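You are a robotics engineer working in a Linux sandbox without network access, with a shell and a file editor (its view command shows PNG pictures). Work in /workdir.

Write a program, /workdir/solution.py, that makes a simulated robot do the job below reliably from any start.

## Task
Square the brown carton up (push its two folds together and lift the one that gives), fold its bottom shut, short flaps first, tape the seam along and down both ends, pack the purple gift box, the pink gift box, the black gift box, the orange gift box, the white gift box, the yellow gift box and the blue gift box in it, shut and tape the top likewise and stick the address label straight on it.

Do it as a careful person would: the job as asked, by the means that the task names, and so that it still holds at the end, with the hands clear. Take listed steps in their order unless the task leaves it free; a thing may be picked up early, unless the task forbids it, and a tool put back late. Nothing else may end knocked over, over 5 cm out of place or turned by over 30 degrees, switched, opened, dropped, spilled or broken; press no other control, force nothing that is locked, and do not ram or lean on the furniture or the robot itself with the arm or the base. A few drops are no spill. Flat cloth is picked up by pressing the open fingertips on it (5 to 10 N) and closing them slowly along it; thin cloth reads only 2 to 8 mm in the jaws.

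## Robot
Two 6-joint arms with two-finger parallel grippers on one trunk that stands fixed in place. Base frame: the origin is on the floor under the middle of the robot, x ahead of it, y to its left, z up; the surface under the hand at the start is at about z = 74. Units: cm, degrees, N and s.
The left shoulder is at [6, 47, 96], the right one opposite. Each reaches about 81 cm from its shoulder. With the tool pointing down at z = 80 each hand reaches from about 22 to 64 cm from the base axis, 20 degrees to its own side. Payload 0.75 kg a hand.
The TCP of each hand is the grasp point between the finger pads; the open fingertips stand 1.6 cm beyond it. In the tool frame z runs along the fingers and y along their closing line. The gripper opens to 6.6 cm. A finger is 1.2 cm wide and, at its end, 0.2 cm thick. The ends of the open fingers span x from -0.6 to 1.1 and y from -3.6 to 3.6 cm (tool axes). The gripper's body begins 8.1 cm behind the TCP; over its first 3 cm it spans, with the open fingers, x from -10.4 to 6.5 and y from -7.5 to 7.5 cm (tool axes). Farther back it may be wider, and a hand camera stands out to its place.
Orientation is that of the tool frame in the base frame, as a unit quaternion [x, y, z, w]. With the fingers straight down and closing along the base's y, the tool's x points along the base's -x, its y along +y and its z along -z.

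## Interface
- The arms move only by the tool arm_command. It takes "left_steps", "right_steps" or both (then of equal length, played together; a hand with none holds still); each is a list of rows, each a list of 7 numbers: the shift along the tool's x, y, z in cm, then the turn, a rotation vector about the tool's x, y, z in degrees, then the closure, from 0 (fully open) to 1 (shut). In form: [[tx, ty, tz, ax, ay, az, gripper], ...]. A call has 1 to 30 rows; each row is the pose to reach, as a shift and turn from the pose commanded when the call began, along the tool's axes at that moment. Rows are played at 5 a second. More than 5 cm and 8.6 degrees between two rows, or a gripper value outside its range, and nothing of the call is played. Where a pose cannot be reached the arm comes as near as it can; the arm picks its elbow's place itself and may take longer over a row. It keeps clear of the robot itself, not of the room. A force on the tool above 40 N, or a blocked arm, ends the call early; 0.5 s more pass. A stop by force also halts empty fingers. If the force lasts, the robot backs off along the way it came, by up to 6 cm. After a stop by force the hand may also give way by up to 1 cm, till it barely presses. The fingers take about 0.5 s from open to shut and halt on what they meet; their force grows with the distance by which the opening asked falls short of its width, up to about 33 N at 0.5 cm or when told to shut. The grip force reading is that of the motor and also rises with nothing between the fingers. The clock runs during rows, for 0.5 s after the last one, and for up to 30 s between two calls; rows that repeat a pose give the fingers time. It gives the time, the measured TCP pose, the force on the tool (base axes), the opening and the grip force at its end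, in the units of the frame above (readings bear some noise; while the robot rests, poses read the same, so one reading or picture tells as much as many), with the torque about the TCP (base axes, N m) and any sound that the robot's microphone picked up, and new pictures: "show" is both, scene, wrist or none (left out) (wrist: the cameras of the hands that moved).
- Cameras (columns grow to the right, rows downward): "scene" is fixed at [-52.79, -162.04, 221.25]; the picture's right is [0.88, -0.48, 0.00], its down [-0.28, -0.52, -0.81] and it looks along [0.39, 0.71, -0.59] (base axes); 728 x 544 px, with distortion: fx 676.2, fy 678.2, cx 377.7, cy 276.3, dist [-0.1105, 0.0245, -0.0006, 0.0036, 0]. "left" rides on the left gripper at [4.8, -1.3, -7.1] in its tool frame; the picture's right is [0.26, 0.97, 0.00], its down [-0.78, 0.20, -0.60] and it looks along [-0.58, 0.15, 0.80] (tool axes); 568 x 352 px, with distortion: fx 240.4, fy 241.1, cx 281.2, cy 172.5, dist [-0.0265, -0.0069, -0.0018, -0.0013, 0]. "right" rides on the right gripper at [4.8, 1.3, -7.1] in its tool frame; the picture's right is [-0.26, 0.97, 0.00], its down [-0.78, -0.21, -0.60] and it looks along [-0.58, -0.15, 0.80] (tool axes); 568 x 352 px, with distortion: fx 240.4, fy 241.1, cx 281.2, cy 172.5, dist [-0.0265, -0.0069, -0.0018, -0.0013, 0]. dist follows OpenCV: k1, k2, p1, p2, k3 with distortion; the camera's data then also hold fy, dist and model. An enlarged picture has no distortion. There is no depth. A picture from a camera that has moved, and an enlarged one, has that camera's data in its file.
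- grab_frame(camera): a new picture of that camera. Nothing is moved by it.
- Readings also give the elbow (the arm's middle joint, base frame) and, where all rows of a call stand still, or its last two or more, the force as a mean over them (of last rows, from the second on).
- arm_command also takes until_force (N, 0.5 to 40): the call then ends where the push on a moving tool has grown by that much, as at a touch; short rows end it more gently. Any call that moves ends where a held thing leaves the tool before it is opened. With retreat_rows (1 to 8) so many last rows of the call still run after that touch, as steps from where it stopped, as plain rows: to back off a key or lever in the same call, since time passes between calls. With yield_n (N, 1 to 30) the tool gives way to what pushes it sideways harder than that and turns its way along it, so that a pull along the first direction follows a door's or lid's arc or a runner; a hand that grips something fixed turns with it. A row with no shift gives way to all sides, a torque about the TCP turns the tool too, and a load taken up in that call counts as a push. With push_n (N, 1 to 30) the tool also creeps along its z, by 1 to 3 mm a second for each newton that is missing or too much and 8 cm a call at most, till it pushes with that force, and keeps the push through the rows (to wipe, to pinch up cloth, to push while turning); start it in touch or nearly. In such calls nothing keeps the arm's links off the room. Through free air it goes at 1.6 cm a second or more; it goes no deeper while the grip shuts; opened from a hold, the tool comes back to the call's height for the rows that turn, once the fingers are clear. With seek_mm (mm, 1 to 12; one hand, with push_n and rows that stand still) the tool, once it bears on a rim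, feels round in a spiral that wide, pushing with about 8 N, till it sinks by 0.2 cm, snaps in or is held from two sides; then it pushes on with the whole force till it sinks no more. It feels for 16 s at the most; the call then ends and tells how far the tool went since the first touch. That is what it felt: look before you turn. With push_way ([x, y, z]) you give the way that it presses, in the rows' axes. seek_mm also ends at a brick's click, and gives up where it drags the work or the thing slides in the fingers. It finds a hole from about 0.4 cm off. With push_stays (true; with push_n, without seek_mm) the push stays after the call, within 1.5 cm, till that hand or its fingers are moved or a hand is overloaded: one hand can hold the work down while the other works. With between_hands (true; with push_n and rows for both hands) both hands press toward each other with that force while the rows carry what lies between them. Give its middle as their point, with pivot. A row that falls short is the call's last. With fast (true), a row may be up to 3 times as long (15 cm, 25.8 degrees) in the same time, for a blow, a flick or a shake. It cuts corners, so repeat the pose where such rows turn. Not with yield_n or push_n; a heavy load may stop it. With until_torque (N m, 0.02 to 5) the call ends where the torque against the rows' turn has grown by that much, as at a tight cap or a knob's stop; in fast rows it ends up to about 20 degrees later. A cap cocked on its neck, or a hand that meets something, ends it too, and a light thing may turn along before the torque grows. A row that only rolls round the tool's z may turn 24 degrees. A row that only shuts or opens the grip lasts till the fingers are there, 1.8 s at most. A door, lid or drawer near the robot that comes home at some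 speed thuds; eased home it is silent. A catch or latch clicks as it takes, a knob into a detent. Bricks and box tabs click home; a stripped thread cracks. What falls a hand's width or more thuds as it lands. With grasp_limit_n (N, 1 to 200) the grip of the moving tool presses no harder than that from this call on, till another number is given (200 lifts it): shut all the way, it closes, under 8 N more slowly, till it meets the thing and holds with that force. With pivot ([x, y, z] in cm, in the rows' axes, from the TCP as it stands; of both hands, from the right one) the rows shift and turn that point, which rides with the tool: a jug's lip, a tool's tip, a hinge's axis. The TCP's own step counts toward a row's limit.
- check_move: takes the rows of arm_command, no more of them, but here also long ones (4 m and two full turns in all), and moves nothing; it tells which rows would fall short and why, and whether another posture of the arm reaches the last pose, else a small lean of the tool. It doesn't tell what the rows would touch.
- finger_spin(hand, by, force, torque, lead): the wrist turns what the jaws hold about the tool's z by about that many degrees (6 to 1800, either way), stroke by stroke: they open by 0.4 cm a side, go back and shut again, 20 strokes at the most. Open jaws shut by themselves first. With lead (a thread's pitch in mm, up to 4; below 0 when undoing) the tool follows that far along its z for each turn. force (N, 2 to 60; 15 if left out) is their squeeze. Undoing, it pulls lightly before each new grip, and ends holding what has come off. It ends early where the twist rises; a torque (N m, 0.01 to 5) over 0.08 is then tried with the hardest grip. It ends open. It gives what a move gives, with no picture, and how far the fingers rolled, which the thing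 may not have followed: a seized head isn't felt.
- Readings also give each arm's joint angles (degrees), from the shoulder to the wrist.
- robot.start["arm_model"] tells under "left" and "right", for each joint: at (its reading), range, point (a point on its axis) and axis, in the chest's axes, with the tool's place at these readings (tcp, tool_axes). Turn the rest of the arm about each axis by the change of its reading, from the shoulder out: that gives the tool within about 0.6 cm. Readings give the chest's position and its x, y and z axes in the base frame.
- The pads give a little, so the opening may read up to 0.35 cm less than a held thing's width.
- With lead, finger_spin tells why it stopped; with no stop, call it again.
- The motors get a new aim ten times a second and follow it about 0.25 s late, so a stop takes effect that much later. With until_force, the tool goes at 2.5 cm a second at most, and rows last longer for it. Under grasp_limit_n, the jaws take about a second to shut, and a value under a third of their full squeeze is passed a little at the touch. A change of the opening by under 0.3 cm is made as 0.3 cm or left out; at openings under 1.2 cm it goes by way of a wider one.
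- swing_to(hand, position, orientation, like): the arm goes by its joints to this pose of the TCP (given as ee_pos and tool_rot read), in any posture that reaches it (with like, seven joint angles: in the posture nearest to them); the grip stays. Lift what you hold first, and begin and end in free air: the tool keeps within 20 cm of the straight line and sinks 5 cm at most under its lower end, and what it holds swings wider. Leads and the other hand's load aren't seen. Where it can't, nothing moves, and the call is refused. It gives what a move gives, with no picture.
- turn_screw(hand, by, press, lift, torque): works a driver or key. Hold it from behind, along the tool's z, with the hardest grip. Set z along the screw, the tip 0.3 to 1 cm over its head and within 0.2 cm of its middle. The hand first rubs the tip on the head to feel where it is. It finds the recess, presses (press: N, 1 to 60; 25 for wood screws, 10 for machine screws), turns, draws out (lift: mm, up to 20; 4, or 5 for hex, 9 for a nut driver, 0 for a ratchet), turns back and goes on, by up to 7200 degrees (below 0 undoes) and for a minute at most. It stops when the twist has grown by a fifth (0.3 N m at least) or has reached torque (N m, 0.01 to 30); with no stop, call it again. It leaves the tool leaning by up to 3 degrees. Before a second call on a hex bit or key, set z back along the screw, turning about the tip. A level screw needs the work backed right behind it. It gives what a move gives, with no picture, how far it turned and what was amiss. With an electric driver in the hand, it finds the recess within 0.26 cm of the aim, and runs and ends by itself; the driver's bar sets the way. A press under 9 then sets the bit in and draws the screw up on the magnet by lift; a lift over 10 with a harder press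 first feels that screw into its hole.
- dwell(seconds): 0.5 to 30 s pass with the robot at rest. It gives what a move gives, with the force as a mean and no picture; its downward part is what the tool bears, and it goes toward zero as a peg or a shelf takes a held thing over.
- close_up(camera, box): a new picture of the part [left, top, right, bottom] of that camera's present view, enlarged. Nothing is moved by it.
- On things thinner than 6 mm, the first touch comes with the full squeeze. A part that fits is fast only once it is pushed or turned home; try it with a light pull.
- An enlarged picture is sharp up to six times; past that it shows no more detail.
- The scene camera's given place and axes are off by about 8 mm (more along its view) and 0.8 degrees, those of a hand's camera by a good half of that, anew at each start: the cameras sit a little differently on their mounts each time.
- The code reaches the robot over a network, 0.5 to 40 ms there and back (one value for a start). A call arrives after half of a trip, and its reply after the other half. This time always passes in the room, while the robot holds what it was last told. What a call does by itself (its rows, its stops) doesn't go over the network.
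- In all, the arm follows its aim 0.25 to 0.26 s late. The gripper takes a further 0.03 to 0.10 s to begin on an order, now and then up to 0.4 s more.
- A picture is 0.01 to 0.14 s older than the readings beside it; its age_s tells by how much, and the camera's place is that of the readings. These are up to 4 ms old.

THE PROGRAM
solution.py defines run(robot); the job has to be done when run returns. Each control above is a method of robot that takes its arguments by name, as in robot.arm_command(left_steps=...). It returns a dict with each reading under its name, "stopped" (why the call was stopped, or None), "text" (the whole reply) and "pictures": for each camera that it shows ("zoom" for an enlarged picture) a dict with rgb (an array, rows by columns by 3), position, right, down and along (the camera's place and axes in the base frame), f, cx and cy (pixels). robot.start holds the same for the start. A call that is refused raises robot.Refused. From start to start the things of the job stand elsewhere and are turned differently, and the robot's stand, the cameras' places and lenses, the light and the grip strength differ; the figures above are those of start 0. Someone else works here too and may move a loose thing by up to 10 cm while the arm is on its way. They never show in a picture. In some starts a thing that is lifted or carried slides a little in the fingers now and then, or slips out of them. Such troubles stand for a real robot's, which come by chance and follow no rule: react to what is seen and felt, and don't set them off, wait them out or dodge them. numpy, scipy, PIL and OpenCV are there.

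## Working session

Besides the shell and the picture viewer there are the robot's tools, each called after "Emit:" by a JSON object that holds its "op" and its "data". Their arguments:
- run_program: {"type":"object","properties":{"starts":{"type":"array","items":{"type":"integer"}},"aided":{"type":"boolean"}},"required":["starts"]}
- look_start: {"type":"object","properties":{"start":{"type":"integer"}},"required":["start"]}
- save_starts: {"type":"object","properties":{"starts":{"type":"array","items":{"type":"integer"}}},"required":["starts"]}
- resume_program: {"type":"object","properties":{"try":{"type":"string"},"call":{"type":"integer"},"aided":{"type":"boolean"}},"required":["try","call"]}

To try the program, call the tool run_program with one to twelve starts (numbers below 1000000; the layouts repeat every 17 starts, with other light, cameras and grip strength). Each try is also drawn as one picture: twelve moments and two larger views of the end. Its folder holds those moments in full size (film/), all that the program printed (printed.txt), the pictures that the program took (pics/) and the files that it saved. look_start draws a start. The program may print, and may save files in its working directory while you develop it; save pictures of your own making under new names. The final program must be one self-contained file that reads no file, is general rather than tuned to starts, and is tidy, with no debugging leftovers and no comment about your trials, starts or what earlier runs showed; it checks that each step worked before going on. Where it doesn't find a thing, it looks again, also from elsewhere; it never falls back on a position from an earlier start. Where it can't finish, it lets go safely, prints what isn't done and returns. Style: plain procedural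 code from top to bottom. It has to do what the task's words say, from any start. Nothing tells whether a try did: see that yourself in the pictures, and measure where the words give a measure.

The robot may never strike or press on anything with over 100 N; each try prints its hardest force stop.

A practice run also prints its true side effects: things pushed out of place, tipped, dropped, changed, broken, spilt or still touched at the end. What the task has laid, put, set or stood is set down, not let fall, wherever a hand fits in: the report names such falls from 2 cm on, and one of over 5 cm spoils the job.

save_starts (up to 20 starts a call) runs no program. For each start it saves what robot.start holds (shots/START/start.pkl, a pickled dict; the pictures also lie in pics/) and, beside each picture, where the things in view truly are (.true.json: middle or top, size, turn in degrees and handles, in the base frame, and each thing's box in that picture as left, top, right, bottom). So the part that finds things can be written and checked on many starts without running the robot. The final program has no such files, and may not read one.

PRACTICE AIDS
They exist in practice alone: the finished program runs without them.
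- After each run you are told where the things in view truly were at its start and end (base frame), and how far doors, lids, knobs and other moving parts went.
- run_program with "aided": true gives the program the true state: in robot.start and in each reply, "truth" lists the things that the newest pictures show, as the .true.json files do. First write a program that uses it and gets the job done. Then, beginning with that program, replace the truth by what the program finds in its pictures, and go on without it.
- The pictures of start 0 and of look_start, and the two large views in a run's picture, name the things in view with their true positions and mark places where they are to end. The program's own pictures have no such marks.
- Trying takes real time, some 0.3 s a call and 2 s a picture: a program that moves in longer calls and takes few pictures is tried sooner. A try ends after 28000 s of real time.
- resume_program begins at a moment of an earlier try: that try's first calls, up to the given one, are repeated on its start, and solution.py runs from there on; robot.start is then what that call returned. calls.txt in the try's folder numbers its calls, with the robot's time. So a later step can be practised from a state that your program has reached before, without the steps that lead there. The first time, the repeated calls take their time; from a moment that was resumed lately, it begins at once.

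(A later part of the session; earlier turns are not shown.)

```bash
cd /workdir; cat src/tape.py
```

```text
# ---------------------------------------------------------------- taping

GRIP, NOSE, GUN_WEIGHT = vec(-7.5, -1.72, 0.0), vec(15.3, 0.0, -2.9), 4.5
HANGING = vec(0.8, 1.2, 0.0, 0.0)
# Pressing on the top or on the right end, the arm gives way toward the far side, so it aims beside the seam.
BESIDE = -0.9


def gun_in_tool(droop, x=0.25, z=1.4, roll=0.0, pitch=0.0):
    """The tape gun in the tool's frame: at a droop of 90 degrees it hangs along the fingers."""
    return pose((x, 0, z), rot_y(droop + 180) @ from_rotvec((roll, 0, pitch))) @ pose(-GRIP)


def gun_grip(raised, K):
    """The tool's pose on the tape gun at its home, raised about its nose."""
    return gun_pose(*GUN["home"]) @ pose(NOSE, rot_y(raised)) @ pose(-NOSE) @ inv(K)


def holds_gun():
    return 1.6 < opening("right") < 3.4


def carry_gun(numbers):
    K = gun_in_tool(*numbers)
    balls = np.array([(x, -1.72, 0, 2.2) for x in (-14, -11, -4)] + [(*ROLLER, 2.8), (10.5, -3.5, 0, 2.8)]
                     + [(*(ROLL + 3 * heading(60 * k)), 3.0) for k in range(6)])
    GUN["seat"] = numbers
    STATE["right"].update(held=np.column_stack([apply(K, balls[:, :3]), balls[:, 3]]), load=(apply(K, (2, 0, 0)), 0.6 * GUN_WEIGHT * UP))


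def held_gun():
    """Tells if the tape gun is in the right hand, and notes how it sits there where the cameras show that clearly."""
    if not holds_gun():
        return False
    STATE["right"]["held"] = np.zeros((0, 4))
    T, best = at("right"), (0.42, GUN["seat"])
    views = [look("left"), zoom(apply(T @ gun_in_tool(*GUN["seat"]), ROLL), 22)]
    for change in (0, -8, 8, -17, 17):
        numbers, errors, share = fit_edges(views, lambda x: gun_solids(T @ gun_in_tool(*x)), (GUN["seat"][0] + change, *HANGING),
                                           (8, 0.3, 0.3, 1, 1), (16, 10, 6, 4, 3, 2), others=blocks_but(["gun"]))
        print("gun", numbers.round(1), round(errors[0], 1), round(share, 2)) if change == 0 or (errors[0] < 1.0 and share - abs(change) / 100 > best[0]) else None
        if errors[0] < 1.0:
            best = max(best, (share - abs(change) / 100, numbers), key=lambda item: item[0])
    carry_gun(best[1])
    return True


def lifting_way(slope, droop):
    """The way down to the tape gun's handle, up with it, and over to where it will hang straight down at this droop."""
    G = gun_pose(*PLACES["gun"])
    T = G @ inv(gun_in_tool(slope if G[2, 2] > 0 else 180 - slope))
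    high, hanging = T[:3, 3] + 22.8 * UP + G[:3, 0] * (8, 8, 0), tool_axes(np.cross(G[:3, 1], UP), G[:3, 1] * (1, 1, 0))
    return from_above(T, 8) + [pose(high, T[:3, :3]), pose(high, hanging @ gun_in_tool(droop)[:3, :3].T)]


def gun_at_home():
    place = PLACES["gun"]
    return len(place) == 3 and np.hypot(*(place - GUN["home"])[:2]) < 3.5 and abs(wrap(place[2] - GUN["home"][2])) < 20


def let_gun_swing(droop):
    """Eases the grip, so that the tape gun swings down to this droop; if it falls short, again with the hand turned further.
    Tells if it is still held."""
    for attempt in range(2):
        fingers("right", 1.0, 8, grasp_limit_n=10)
        fingers("right", 1.0, 6, grasp_limit_n=200)
        if not held_gun():
            return False
        short = min(droop + 2 - GUN["seat"][0], 15)
        further = goal("right") @ pose((0, 0, 0), rot_y(-short))
        if attempt or short < 5 or posture("right", further, joints("right"))[1] < 0 or not move(right=further):
            return True
        carry_gun(vec(droop + 2, *HANGING))


def lift_gun(droop):
    """Takes the tape gun by its handle, and lets it swing round in the fingers to this droop. Tells if it hangs there."""
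    fingers("right", 0.2)
    slopes, at_home = (20, 10, 0, 35, -15, 50, -35), gun_at_home()
    merit, number, way, q = rate("right", [lifting_way(slope, droop) for slope in slopes], ["gun"], reach=25, gap=0.8)
    if merit < -1.0:
        raise Trouble("the tape gun is out of reach")
    travel("right", q)
    if len(PLACES["gun"]) == 3 and not still_there("right", "gun", [look("right"), zoom(vec(*PLACES["gun"][:2], TABLE), 20)]):
        GUN["home"] = PLACES["gun"] if at_home and len(PLACES["gun"]) == 3 else GUN["home"]
        return False
    way = lifting_way(slopes[number], droop)
    move(right=[shifted(way[1], 3 * UP), way[1]], cm=1.5)
    fingers("right", 1.0, 5, grasp_limit_n=200)
    STATE["right"]["halted"], GUN["seat"] = way[1], vec(droop + 4, *HANGING)
    del ROOM["gun"], PLACES["gun"]
    if holds_gun() and move(right=way[2:], cm=2.0) and let_gun_swing(droop):
        return True
    put_gun_back()
    return False


def put_gun_back():
    """Stands the tape gun on its nose and lays it down, letting it swing back in the fingers. If it is lost, it is looked for."""
    if held_gun():
        seat, lying = GUN["seat"], lambda slope: vec(slope, *GUN["seat"][1:3], 0, 0)
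        ways = [[gun_grip(raised * t, gun_in_tool(*(t * seat + (1 - t) * lying(slope)))) for t in np.linspace(1, 0, 8)]
                for raised in (70, 60) for slope in (20, 5, 35)]
        STATE["right"]["held"] = np.zeros((0, 4))
        way, q = choose("right", [[shifted(way[0], 5 * UP)] + way for way in ways], gap=0.8)
        carry_gun(seat)
        travel("right", q)
        if holds_gun() and move(right=way[1], cm=1.5):
            STATE["right"]["load"] = None
            move(right=way[2:], cm=1.5)
    kept = holds_gun()
    let_go("right", 0.0, 8.0 * (at("right")[2, 3] < TABLE + 22))
    note("gun", GUN["home"] if kept else vec(*STATE["right"]["halted"][:2, 3], 0))
    find_again("right", "gun", [look("right"), zoom(vec(*PLACES["gun"][:2], TABLE), 22)], fallen=not kept)


def rolling_over_ways(G, fall):
    """The open hand comes down on the handle of the tape gun that stands on its roll, and rolls it over in this direction."""
    foot, ways = vec(*(apply(G, ROLL) + 2.5 * fall)[:2], TABLE), []
    for angle, x, slope, flip in [(a, x, s, f) for a in (70, 55, 42) for x in (1, 3.5, -3) for s in (0, 20, -20, 40, -40) for f in (1, -1)]:
        along = turn(G[:3, 2], slope) @ tool_axes(G[:3, 2], -UP)[:, 1]
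        T = put((0.25, 0, 0.4), apply(G, HANDLE + x * X), tool_axes(along, flip * G[:3, 2]))
        way = [pose(foot + 0.3 * t * UP, turn(np.cross(UP, fall), t * angle)) @ pose(-foot) @ T for t in np.linspace(0, 1, 5)]
        ways.append([T @ pose((0, 0, -8))] + way + [way[-1] @ pose((0, 0, -7))])
    return ways


def lay_gun_over():
    """Lays the tape gun over where it stands on its roll: onto its side plate, unless there is only room on the other side."""
    G, options = gun_pose(*PLACES["gun"]), []
    fingers("right", 0.0)
    for side in (1, -1):
        fall = -side * unit(G[:3, 2] * (1, 1, 0))
        landing = np.array([(*(apply(G, point) + 8.3 * fall)[:2], TABLE + 3, radius)
                            for point, radius in ((ROLL, 5.0), (HANDLE, 3.0), (ROLLER, 2.0))])
        merit, _, way, q = rate("right", rolling_over_ways(G, fall), ["gun"], reach=8, gap=0.5)
        options.append((min(merit, 0.3) + min(ruler(blocks_but(("gun", "table")))(landing).min(), 0) / 8 + 0.1 * side, way, q))
    merit, way, q = max(options, key=lambda option: option[0])
    if merit < -2:
        raise Trouble("the tape gun is out of reach")
    travel("right", q)
    move(right=way[1], cm=1.5)
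    fingers("right", 1.0, 5, grasp_limit_n=200)
    move(right=way[2:-1], cm=1.0, degrees=4)
    fingers("right", 0.0)
    move(right=goal("right") @ pose((0, 0, -7)), cm=0.7)
    find_again("right", "gun", [], fallen=True)


def bring_gun_home():
    """Sees to it that the tape gun lies on its side plate, where it belongs."""
    for attempt in range(6):
        if gun_at_home() or attempt > 2 and len(PLACES["gun"]) == 3:
            return
        if abs(gun_pose(*PLACES["gun"])[2, 2]) < 0.6:
            lay_gun_over()
        elif lift_gun(86):
            put_gun_back()
    raise Trouble("could not lay the tape gun back in its place")


def take_gun():
    for attempt in range(5):
        bring_gun_home()
        if lift_gun(139):
            return
    raise Trouble("could not pick up the tape gun")


def rolling(x, z, slope, y=0.0):
    """The tool's pose that has the roller's axis at this place of the carton, z counted from its top, with the handle ahead."""
    axes = rot_z(-angle_of("shear")) @ np.column_stack([rot_y(-slope) @ -X, rot_y(-slope) @ UP, Y])
    return carton_now() @ put(ROLLER, (x, y + GUN["aside"], TOP + z), axes) @ inv(gun_in_tool(*GUN["seat"]))


def roll(*places):
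    move(right=[rolling(*place) for place in places], cm=0.7, degrees=4)


def backing_ways():
    """The open left hand stands against the left end wall."""
    ways = []
    for slope, flip in [(slope, flip) for slope in (35, 25, 45, 15) for flip in (1, -1)]:
        T = carton_now() @ put(TIP, (-HALF[0] - 0.4, 0, TOP - 3), rot_z(-angle_of("shear")) @ tool_axes(lean(X, slope), flip * Y))
        ways.append([shifted(T, 6 * UP - 2.5 * inward("lefthand")), shifted(T, -1.5 * inward("lefthand")), T])
    return ways


def roller_lag():
    return carton_now()[:3, :3].T @ lag("right", apply(gun_in_tool(*GUN["seat"]), ROLLER))


def sits_well():
    """Looks how the tape gun sits in the fingers now, and tells if it can be worked so."""
    return held_gun() and 124 < GUN["seat"][0] < 160


def bear_on_end(x, z, slope, push, snug):
    """Takes the roller to this place at an end wall, and on inward till the arm lags by `push`. Gives the x that it ends at.
    A level tape gun tips as it pries the jaws wider than `snug`, which the hand makes up for."""
    end = np.sign(x)
    while True:
        tipped = 13 * np.clip(opening("right") - snug, 0, 0.35) * np.cos(np.radians(slope))
        roll((x, z + tipped - np.clip(roller_lag()[2], -0.3, 0.8), slope, BESIDE * (end > 0)))
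        short = push - end * roller_lag()[0]
        print("   press", round(x, 1), round(z, 1), roller_lag().round(1), opening("right"))
        if short < 0.15 or opening("right") > snug + 0.27 or abs(x) < (10.5 if end > 0 else 7.0):
            return x
        x -= end * min(short + 0.15, 0.7)


def tape_left_end(push):
    stroke = [rolling(-16, -4.8, 88), rolling(-9.3, -4.8, 88), rolling(-9, 0, 78), rolling(12, 0, 78)]
    set_out("right", [[rolling(x, z, 88)] + stroke for x, z in ((-17.5, -1), (-17, -3), (-16, -4.5))], (*SHELL, "left"))
    if not sits_well():
        return False
    roll((-16, -4.8, 88), (-14, -4.8, 88))
    x, snug = -9.6, opening("right")
    for z in (-4.9, -3.0, -1.2):
        x = bear_on_end(x, z, 88, push, snug)
    roll((x, -0.2, 88), (-12.5, 0.3, 86), (-13, 1.5, 86), (-12.5, 3, 82))
    return sits_well()


def tape_top(first, last):
    """Sets the roller on the seam and runs it along in short runs. Tells if it was felt to bear on the top all the way."""
    landing, depth = np.clip(first, -9.5, 9.5), -0.6
    roll((landing, 3, 78), (landing, depth, 78, BESIDE))
    for x in (first, *np.arange(first + 3, last, 5), last):
        if roller_lag()[2] < 0.5 or abs(roller_lag()[0]) > 2.5:
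            move(right=shifted(goal("right"), 5 * UP))
            return False
        depth = np.clip(depth + roller_lag()[2] - 1.7, -1.8, 0.4)
        roll((x - roller_lag()[0], depth, 78, BESIDE))
    return True


def tape_holds():
    """Eases both hands off the flaps and looks whether the tape keeps them down; if not, they rise together,
    and the left hand presses them down again."""
    holding = goal("left")
    move(shifted(at("left"), 2.5 * UP), shifted(goal("right"), 4 * UP))
    glance(look("left"), near=(58, 90), far=(58, 90))
    angles = angle_of("near"), angle_of("far")
    holds = min(angles) > 76 or max(angles) > 85
    expect(near=90, far=90)
    if not holds:
        move(left=holding, cm=1.0)
    return holds


def stroke_down(slopes, height, push, snug):
    """Runs the roller down the right end wall; if it rides up on the top edge, it is set on again lower down."""
    for start in (height, height - 0.6, height - 1.2):
        roll((15, start, slopes[0], BESIDE))
        x = bear_on_end(13.0, start, slopes[0], push, snug)
        if roller_lag()[0] > 0.9 and roller_lag()[2] < 1.25:
            break
        roll((15, 1.0, slopes[0], BESIDE))
    for z, slope in zip((start, -2.9, -4.6, -5.9), np.linspace(*slopes, 4)):
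        x = bear_on_end(x, z, slope, push, snug)
    move(right=shifted(goal("right"), 5 * inward("lefthand")), cm=0.7)


def tape_right_end(height, push):
    """Runs the tape down the right end, with the tape gun as level as can be, while the left hand backs the carton."""
    backing, snug = set_out("left", backing_ways(), SHELL), opening("right")
    move(left=backing[1:], cm=1.0)
    slopes = ((-6, -6), (-5, 0), (-2, 4), (2, 8), (8, 13), (15, 19), (24, 26))
    strokes = [[(18, height + 4, first), (16, height, first), (11, height - 0.5, first), (11, -6.4, last), (16, -6.4, last)]
               for first, last in slopes]
    merit, number, _, q = rate("right", [[rolling(*place, BESIDE) for place in stroke] for stroke in strokes], SHELL, reach=6, gap=1.0)
    if merit < -0.3:
        raise Trouble("the right end of the carton is out of reach")
    travel("right", q)
    print("   slope", slopes[number], merit)
    if sits_well():
        roll((16.5, height, slopes[number][0], BESIDE))
        stroke_down(slopes[number], height, push, snug)
    move(backing[1::-1], [rolling(20, -4, 35), rolling(25, -3, 70)], cm=1.0, degrees=5)


def tape_seam(height, push):
    """Runs the tape up the left end, along the seam and down the right end. The left hand lets go once the tape holds the flaps."""
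    for attempt in range(4):
        take_gun()
        if tape_left_end(push + 0.8):
            glance(look("left"))
            if tape_top(-11.3, -9) and (attempt == 3 or tape_holds()):
                break
        put_gun_back()
    else:
        raise Trouble("could not set the tape on the seam")
    move(left=shifted(goal("left"), 3 * UP - 12 * inward("far") - 3 * inward("lefthand")))
    STATE["left"]["busy"] = False
    if tape_top(-9, 11.5):
        roll((12, 4, 78))
        CARTON["taped"] = True
        glance(look("left"))
        tape_right_end(height, push)
    put_gun_back()
    bring_gun_home()


def tape_tint(view, spot_):
    """By how much the seam is more orange at this spot than the board beside it."""
    C, tints = carton_now(), []
    for across in ((-1.5, -1.1, -0.7, 0.7, 1.1, 1.5), (-5.5, -5, -4.5, 4.5, 5, 5.5)):
        points = apply(C, [spot_ + y * Y for y in across])
        tints.append(tints_at(view, points[~hidden(points, view["eye"][:3, 3], [block(C, -HALF, HALF)])])[0])
    return (np.median(tints[0], 0) - np.median(tints[1], 0)) @ (1, -0.5, 0) if min(map(len, tints)) > 2 else 0.0


def end_shows_tape(view, end):
    """Tells if this view faces the left (-1) or right (1) end wall, and shows the tape running down it without a gap."""
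    edge = vec(end * (HALF[0] + BOARD), 0, TOP)
    if end * unit(apply(inv(carton_now()), view["eye"][:3, 3]) - edge)[0] < 0.42:
        return False
    tints = [tape_tint(view, edge - z * UP) for z in np.arange(0.8, 5.05, 0.1)]
    return np.median(tints) > 0.11 and min(tints) > 0.42 * np.median(tints)


def untaped():
    """Looks at the seam, and gives those of its parts where no tape is seen."""
    views, spots = inspect(), [vec(x, 0, TOP + 0.1) for x in np.arange(-11, 11.1, 2)]
    checks = dict(left=lambda: any(end_shows_tape(view, -1) for view in views),
                  right=lambda: any(end_shows_tape(view, 1) for view in views),
                  top=lambda: all(any(tape_tint(view, spot_) > 0.12 for view in views) for spot_ in spots))
    for part, hand, x, bearing, tilt in (("left", "left", -12, 0, 50), ("left", "left", -12, 25, 60), ("right", "right", 12, -80, 55),
                                         ("right", "right", 12, -60, 45), ("top", "left", 0, 70, 35), ("top", "right", 0, 50, 40)):
        if not checks[part]():
            views.append(peek(hand, apply(carton_now(), (x, 0, 3)), bearing, tilt, distance=27))
    print("tape", {part: check() for part, check in checks.items()})
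    return [part for part, check in checks.items() if not check()]


def tape_shut():
    """Tapes the seam that the left hand holds shut; and again, a little aside and harder, where any of the tape is missing."""
    bare = []
    for height, aside, push in ((-0.7, 0.0, 1.6), (-0.9, -0.6, 1.8), (-0.9, 0.6, 1.8),
                                (-0.5, 0.0, 2.1), (-1.1, -1.3, 2.1), (-1.1, 1.3, 2.1)):
        GUN["aside"] = aside
        if bare == ["right"]:
            take_gun()
            tape_right_end(height, push)
            put_gun_back()
            bring_gun_home()
        else:
            if bare:
                fold_long_flaps()
            tape_seam(height, push)
        bare = untaped()
        if not bare:
            return
    raise Trouble("the tape would not stick all along")
```

```bash
cd /workdir; echo 536 > w/at.txt; cat src/gifts.py src/pack.py
```

```text
# ---------------------------------------------------------------- gift boxes

GIFT_SQUEEZE = 16
SLOPES = (0, -15, 15, -30, 30, -42, 42, -52)


def lying_about(but=()):
    """The solids of the things on the table, which may hide something."""
    return solids_at({name: place for name, place in PLACES.items() if name not in but}) + stand_solids()


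def look_around(hand, point, reach, style):
    """Further views of a place: by this hand, and by the scene camera with the arms out of its way, as far as they are free."""
    views = [peek(hand, point, *style, distance=33)]
    if in_carton(point, reach - 3):
        views += [peek(hand, carton_now()[:3, 3], style[0] + bearing, tilt, distance=36) for bearing, tilt in ((0, 3), (70, 18), (-70, 18))]
    for arm in HANDS:
        if reach > 15 and not STATE[arm]["busy"]:
            views.append(peek(arm, point, -style[0], 20, distance=40))
            stand_aside(arm, point + disc(12, 6))
    return views + [zoom(point, reach + 5)]


def gifts_near(views, name, reach, carton, fallen):
    """The places of the loose gift boxes around where this one was. After a fall it may lie on its side, or in the carton."""
    was, lies = PLACES[name][:2], {tuple(PLACES[name][3:])}
    loose = [gift for gift in GIFTS if gift in PLACES and np.hypot(*(PLACES[gift][:2] - was)) < reach + 3]
    lies |= {tuple(PLACES[gift][3:]) for gift in loose} | ({(), (1,)} if fallen else set())
    if fallen and in_carton(was, reach):
        lies |= {(tipped, 4 * BOARD + layer * GIFT[2]) for tipped in (0, 1) for layer in range(3)}
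    packed = [gift for gift in GIFTS if gift not in PLACES and max(map(len, lies)) > 1]
    found = find_gifts(views, loose + packed, lying_about(but=loose) + carton, was, reach, sorted(lies))
    return {gift: found[gift] for gift in loose if gift in found}


def find_again(hand, name, views, fallen=False):
    """Finds a thing where it was or near there; failing that it looks from elsewhere. Tells how far it has moved."""
    was, carton = PLACES[name][:2], sum((ROOM.get(part, []) for part in SHELL), [])
    rounds = ((2.0, None), (13, None if name in GIFTS else (-30, 20, 0)), (15, (0, 10, 0)), (20, (70, 30, 60)), (70, (-70, 30, -60)))
    for reach, style in rounds[2 * fallen:]:
        if style:
            views = views + look_around(hand, vec(*was, TABLE + 2), reach, style)
        if name in GIFTS:
            found = gifts_near(views, name, reach, carton, fallen or reach > 15)
        elif name == "gun" and (fallen or reach > 15):
            found = {name: find_fallen_gun(views, lying_about(but=[name]) + carton) if reach > 15 else None}
        else:
            found = {name: find(views, name, lying_about(but=[name]) + carton, was, reach)}
        if found.get(name) is not None:
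            for thing, place in found.items():
                note(thing, place)
            return np.hypot(*(PLACES[name][:2] - was))
    raise Trouble("the %s is not to be found" % title(name))


def still_there(hand, name, views):
    """Looks once more at a thing that the hand is poised over, and tells if it has stayed within 2 cm of its place."""
    poised = STATE[hand]["q"]
    if find_again(hand, name, views) > 2.0:
        return False
    if STATE[hand]["q"] is not poised:
        travel(hand, poised)
    return True


def title(name):
    return name + " gift box" if name in GIFTS else dict(gun="tape gun", feeder="label feeder").get(name, name)


def gift_grip(slope, quarter, twist=0.0):
    """The tool's pose on a gift box, in the box's frame; the hand leans by `slope` to the side of its camera."""
    return put((0.25, 0, 0.8), (0, 0, GIFT[2] - 1.2), rot_z(90 * quarter + twist) @ rot_y(180 + slope))


def from_above(T, height):
    return [shifted(T, height * UP), T]


def grasp_ways(name, slope, twist=0):
    """The ways to a gift box, along the fingers, and up. A grip that is askew by `twist` turns the box on by as much before it rises."""
    x, y, yaw, *lie = PLACES[name]
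    ways, depth = [], 8.0 * in_carton((x, y))
    for quarter, turned in [(quarter, turned) for quarter in range(4) for turned in (0, 180)[:1 + any(lie[:1])]]:
        T, last = (gift_pose(x, y, yaw + turned + more, *lie) @ gift_grip(slope, quarter, twist) for more in (0, twist))
        ways.append([shifted(T, UP - (6 + depth) * T[:3, 2]), shifted(T, 0.5 * UP - 2.5 * T[:3, 2]),
                     T, last, shifted(last, 7 * UP - depth * T[:3, 2])])
    return ways


def held_gift(hand, expected):
    """The pose of the gift box in the tool's frame, as the hand's camera shows it; None if the hand holds none."""
    if not 3.2 < opening(hand) < 5.6:
        return None
    T, view = at(hand), look(hand)
    held = lambda x: pose((x[0], 0, x[1])) @ expected @ pose((0, 0, 0), turn(expected[1, :3], x[2]))
    numbers, _, share = fit_edges([view], lambda x: gift_at(T @ held(x)), (0, 0, 0), (0.6, 0.5, 6), (20, 12, 7, 4, 3))
    return held(numbers) if share > 0.25 else expected


def close_on(hand, name, slope, twist=0):
    """Shuts the hand on a gift box, and gives its way; None if the box has been moved or is in the fingers' way."""
    fingers(hand, 0.0)
    set_out(hand, grasp_ways(name, slope, twist), [name], gap=0.8)
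    if not still_there(hand, name, [look(hand)]):
        return None
    way = min(grasp_ways(name, slope, twist), key=lambda way: np.linalg.norm(rotvec(goal(hand)[:3, :3].T @ way[0][:3, :3])))
    if move(**{hand: way[:3]}, cm=1.5) and lag(hand)[2] < 0.9:
        fingers(hand, 1.0, 5, grasp_limit_n=GIFT_SQUEEZE)
        return way
    move(**{hand: way[0]})
    find_again(hand, name, [], fallen=True)
    return None


def take_gift(hand, name, slope):
    """Picks the gift box up, and gives its pose in the tool's frame; None if it does not sit squarely in the fingers."""
    way = close_on(hand, name, slope)
    if way is None:
        return None
    if 3.2 < opening(hand) < 5.15:
        move(**{hand: way[4]})
        K = held_gift(hand, inv(gift_grip(slope, 0)))
        if K is not None:
            STATE[hand]["held"] = np.array([(*apply(K, (x, y, z)), 1.2) for x in (-1.5, 1.5) for y in (-1.5, 1.5) for z in (1.1, 2.7)])
            STATE[hand]["gift"] = name, K
            del PLACES[name], ROOM[name]
            return K
    let_go(hand, 0.0)
    find_again(hand, name, [], fallen=True)
    return None


def turn_gift(hand, name, slope, twist):
    """Turns a gift box where it stands with a grip that is askew, which is too weak to carry it by."""
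    way = close_on(hand, name, slope, twist)
    if way is not None:
        move(**{hand: shifted(way[3], 0.2 * UP)}, degrees=3)
        let_go(hand, 0.0)
        PLACES[name] = PLACES[name] + twist * (np.arange(len(PLACES[name])) == 2)
        find_again(hand, name, [look(hand)])


def let_go(hand, closure, rise=8.0):
    fingers(hand, closure)
    STATE[hand].update(held=np.zeros((0, 4)), load=None, gift=None)
    move(**{hand: shifted(goal(hand), rise * UP)}, cm=2.0)


def ways_down(hand, B):
    return [from_above(shifted(B, UP), 6)]


def setting_ways(hand, K, B, approach):
    """The tool's ways to set a gift box down at B, whichever side comes first; `approach` gives the box's, to 1 cm above."""
    return [[P @ pose((0, 0, 0), rot_z(90 * quarter)) @ inv(K) for P in way] for way in approach(hand, B) for quarter in range(4)]


def set_gift(hand, name, K, B, approach):
    """Sets the held gift box down at this pose. Tells if it stayed in the hand till then; if not, it is looked for."""
    merit, _, way, q = rate(hand, setting_ways(hand, K, B, approach), reach=8, gap=0.8)
    if merit < -1.2:
        raise Trouble("the %s hand cannot set the %s down" % (hand, title(name)))
    STATE[hand]["halted"] = B
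    travel(hand, q)
    seen = held_gift(hand, K)
    if seen is not None:
        way = [T @ K @ inv(seen) for T in way]
        if move(**{hand: way}, cm=1.5):
            T = shifted(way[-1], -lag(hand).clip(-0.5, 0.5) * (1, 1, 0))
            move(**{hand: shifted(T, -1.35 * UP)}, cm=0.6)
    kept = opening(hand) > 3.2
    let_go(hand, 0.1, 3.5)
    move(**{hand: [T for T in way[::-1] if T[2, 3] > goal(hand)[2, 3]]})
    if not kept:
        print("LOST", name)
        PLACES[name] = vec(*STATE[hand]["halted"][:2, 3], 0)
        find_again(hand, name, [], fallen=True)
    return kept


def free_spots(hand, name, busy):
    """Places on the table that are free and handy for this hand, the nearest first."""
    spots = PLAN[::8, ::8].reshape(-1, 3) + TABLE * UP
    room = ruler(blocks_but((name, "table")) + busy)(np.column_stack([spots + 6 * UP, np.full(len(spots), 3.0)])).min(0)
    out = np.linalg.norm((spots - SHOULDER[hand])[:, :2], axis=1)
    good = (room > 4.5) & (spots[:, 0] > STATE["edge"] + 5) & (out > 26) & (out < 56) & (np.abs(spots[:, 1]) < 53)
    cost = np.linalg.norm(spots[:, :2] - PLACES[name][:2], axis=1) + 3 * np.maximum(out - 46, 0) - 3 * np.minimum(room, 7)
    return spots[good][np.argsort(cost[good])]


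def hand_for(name):
    return HANDS[int(PLACES[name][1] < -0.8)]


def roomiest_grip(name):
    """The hand, the slope and the twist with the most room at this gift box. Slopes beyond the usual ones take a tipped box from above."""
    def merit(grip):
        hand, slope, twist = grip
        room = rate(hand, grasp_ways(name, slope, twist), (name, other(hand)), gap=0.8)[0]
        return min(room, 0.6 if slope in SLOPES else 0.2) - abs(slope) / 500

    hands, tipped = HANDS if in_carton(PLACES[name]) else [hand_for(name)], any(PLACES[name][3:4])
    for hand in hands:
        fingers(hand, 0.0)
    square_ = max(((hand, slope, 0) for hand in hands for slope in SLOPES + (75, 90, 105, -75, -90, -105) * tipped), key=merit)
    if tipped or merit(square_) > -0.1:
        return square_
    return max([square_] + [(hand, slope, twist) for hand in hands for slope in SLOPES for twist in (12, -12, 20, -20)], key=merit)


def move_aside(name, busy):
    """Puts a gift box upright on a free and handy place, off these blocks. One that lies on its side where the hand
    has no room to lean is first brought out as it lies."""
    for attempt in range(7):
        hand, slope, twist = roomiest_grip(name)
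        if rate(hand, grasp_ways(name, slope, twist), [name], gap=0.8)[0] < 0.5:
            stand_aside(other(hand), vec(*PLACES[name][:2], TABLE)[None])
        if twist:
            turn_gift(hand, name, slope, twist)
            continue
        lies = [(0,)] if slope in SLOPES else [(-45, 1), (-135, 1)]
        places = [vec(*spot_[:2], bearing_of(spot_ - SHOULDER[hand]) + yaw, *tipped)
                  for spot_ in free_spots(hand, name, busy)[:40] for yaw, *tipped in lies]
        grips = [gift_pose(*place) @ gift_grip(slope if slope in SLOPES else min(SLOPES), quarter)
                 for place in places for quarter in range(4)]
        room, number = rate(hand, [from_above(T, 7) for T in grips], [name])[:2]
        if room < 0:
            raise Trouble("there is no room for the %s" % title(name))
        K = take_gift(hand, name, slope)
        if K is not None and set_gift(hand, name, K, gift_pose(*places[number // 4]), ways_down):
            note(name, places[number // 4])
            find_again(hand, name, [look(hand)])
            if len(PLACES[name]) == 3:
                return
    raise Trouble("could not move the %s" % title(name))


# ---------------------------------------------------------------- packing

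# Places in the carton, and the layer. They leave room for the right short flap to swing down.
BERTHS = ((-4.6, 3.2, 0), (-4.6, -3.2, 0), (2.0, 3.2, 0), (2.0, -3.2, 0), (-5.5, 3.2, 1), (-5.5, -3.2, 1), (-0.2, 0.0, 1))
FLOOR = 3 * BOARD - HALF[2]


def splay_ways(flap):
    """A shut hand bends a long flap outward from inside."""
    ways = []
    for slope, slant, flip in [(slope, slant, flip) for slope in (8, 14) for slant in (0, 0.2, 0.35) for flip in (1, -1)]:
        axes = tool_axes(lean(inward(flap), slope) + slant * inward("lefthand"), flip * inward("lefthand"))
        way = [put(TIP, place, axes) for place in on_flap(flap, np.linspace(22, -85, 12), 6.5, -3.0, -1)]
        ways.append([shifted(way[0], 5 * UP)] + way + [shifted(way[-1], 13 * UP)])
    return ways


def splay_long_flaps():
    """Bends both long flaps outward at once, to make room for the hands."""
    for hand in HANDS:
        fingers(hand, 1.0)
    left, right = set_out_both(dict(left=splay_ways("far"), right=splay_ways("near")), ("walls", "near", "far"), gap=0.8)
    move(left[1:-1], right[1:-1], cm=1.0)
    call("dwell", seconds=4)
    move(left[-1], right[-1])
    expect(near=-42, far=-42)
    inspect(near=(-70, 10), far=(-70, 10))


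def ways_in(hand, B):
    """A gift box's ways from over the open carton to B. It leans toward the shoulder, and slides to the left at the last."""
    C = carton_now()
    axis, beside = np.cross(UP, SHOULDER[hand] - C[:3, 3]), B[:3, 3] + 1.5 * C[:3, 0]
    places = [C[:3, 3] + 14.5 * UP, vec(*(0.6 * beside + 0.4 * C[:3, 3])[:2], C[2, 3] + 6), beside + 4.8 * UP, beside + UP, B[:3, 3] + UP]
    return [[pose(place + 0.05 * tilt * UP, turn(axis, tilt) @ B[:3, :3])
             for place, tilt in zip(places, (last + more, last + more / 3, last + more / 5, last, last))]
            for last in (0, 4, 8, 12) for more in (10, 22)]


def berth_pose(name):
    x, y, layer = BERTHS[GIFTS.index(name)]
    return carton_now() @ pose((x, y, FLOOR + layer * GIFT[2]))


def packing_grip(name):
    """The hand and the slope that suit both the gift box's place and its berth best, after their merit."""
    hand = hand_for(name)
    fingers(hand, 0.2)
    stand_aside(other(hand), carton_now()[None, :3, 3])
    setting = lambda slope: rate(hand, setting_ways(hand, inv(gift_grip(slope, 0)), berth_pose(name), ways_in), reach=8, gap=0.8)[0]
    merits = [(min(rate(hand, grasp_ways(name, slope), [name], gap=0.8)[0], 0.5) + min(setting(slope), 0.3) - abs(slope) / 300, hand, slope)
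              for slope in SLOPES[:5]]
    return max(merits)


def lies_in(hand, name):
    """Notes how the carton has shifted, and tells if the gift box shows in its berth; if not, it is looked for on the table."""
    for bearing, tilt in ((0, 5), (60, 20), (-60, 20)):
        views = glance(peek(hand, berth_pose(name)[:3, 3], bearing, tilt, distance=34))
        B = berth_pose(name)
        model = lambda x: gift_at(shifted(B, x[:3]) @ pose((0, 0, 0), rot_z(x[3])))
        share = max(fit_edges(views, model, (*shift, 0), (1, 1, 0.5, 8), (12, 8, 5, 3), others=blocks_but([name]))[2]
                    for shift in disc(1.5, 1.5))
        print("packed", name, round(share, 2))
        if share > 0.35:
            ROOM.update({gift: gift_at(berth_pose(gift)) for gift in GIFTS if gift not in PLACES})
            return True
    PLACES[name] = vec(*B[:2, 3], 0)
    find_again(hand, name, [], fallen=True)
    return False


def pack(name):
    for attempt in range(7):
        merit, hand, slope = packing_grip(name) if len(PLACES[name]) == 3 else (-1, None, None)
        if merit < 0:
            move_aside(name, [])
            merit, hand, slope = packing_grip(name)
        K = take_gift(hand, name, slope)
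        if K is not None and set_gift(hand, name, K, berth_pose(name), ways_in) and lies_in(hand, name):
            return
    raise Trouble("could not pack the %s" % title(name))


def pack_all():
    splay_long_flaps()
    for name in GIFTS:
        pack(name)
    for name in GIFTS:
        del ROOM[name]
    inspect()
```

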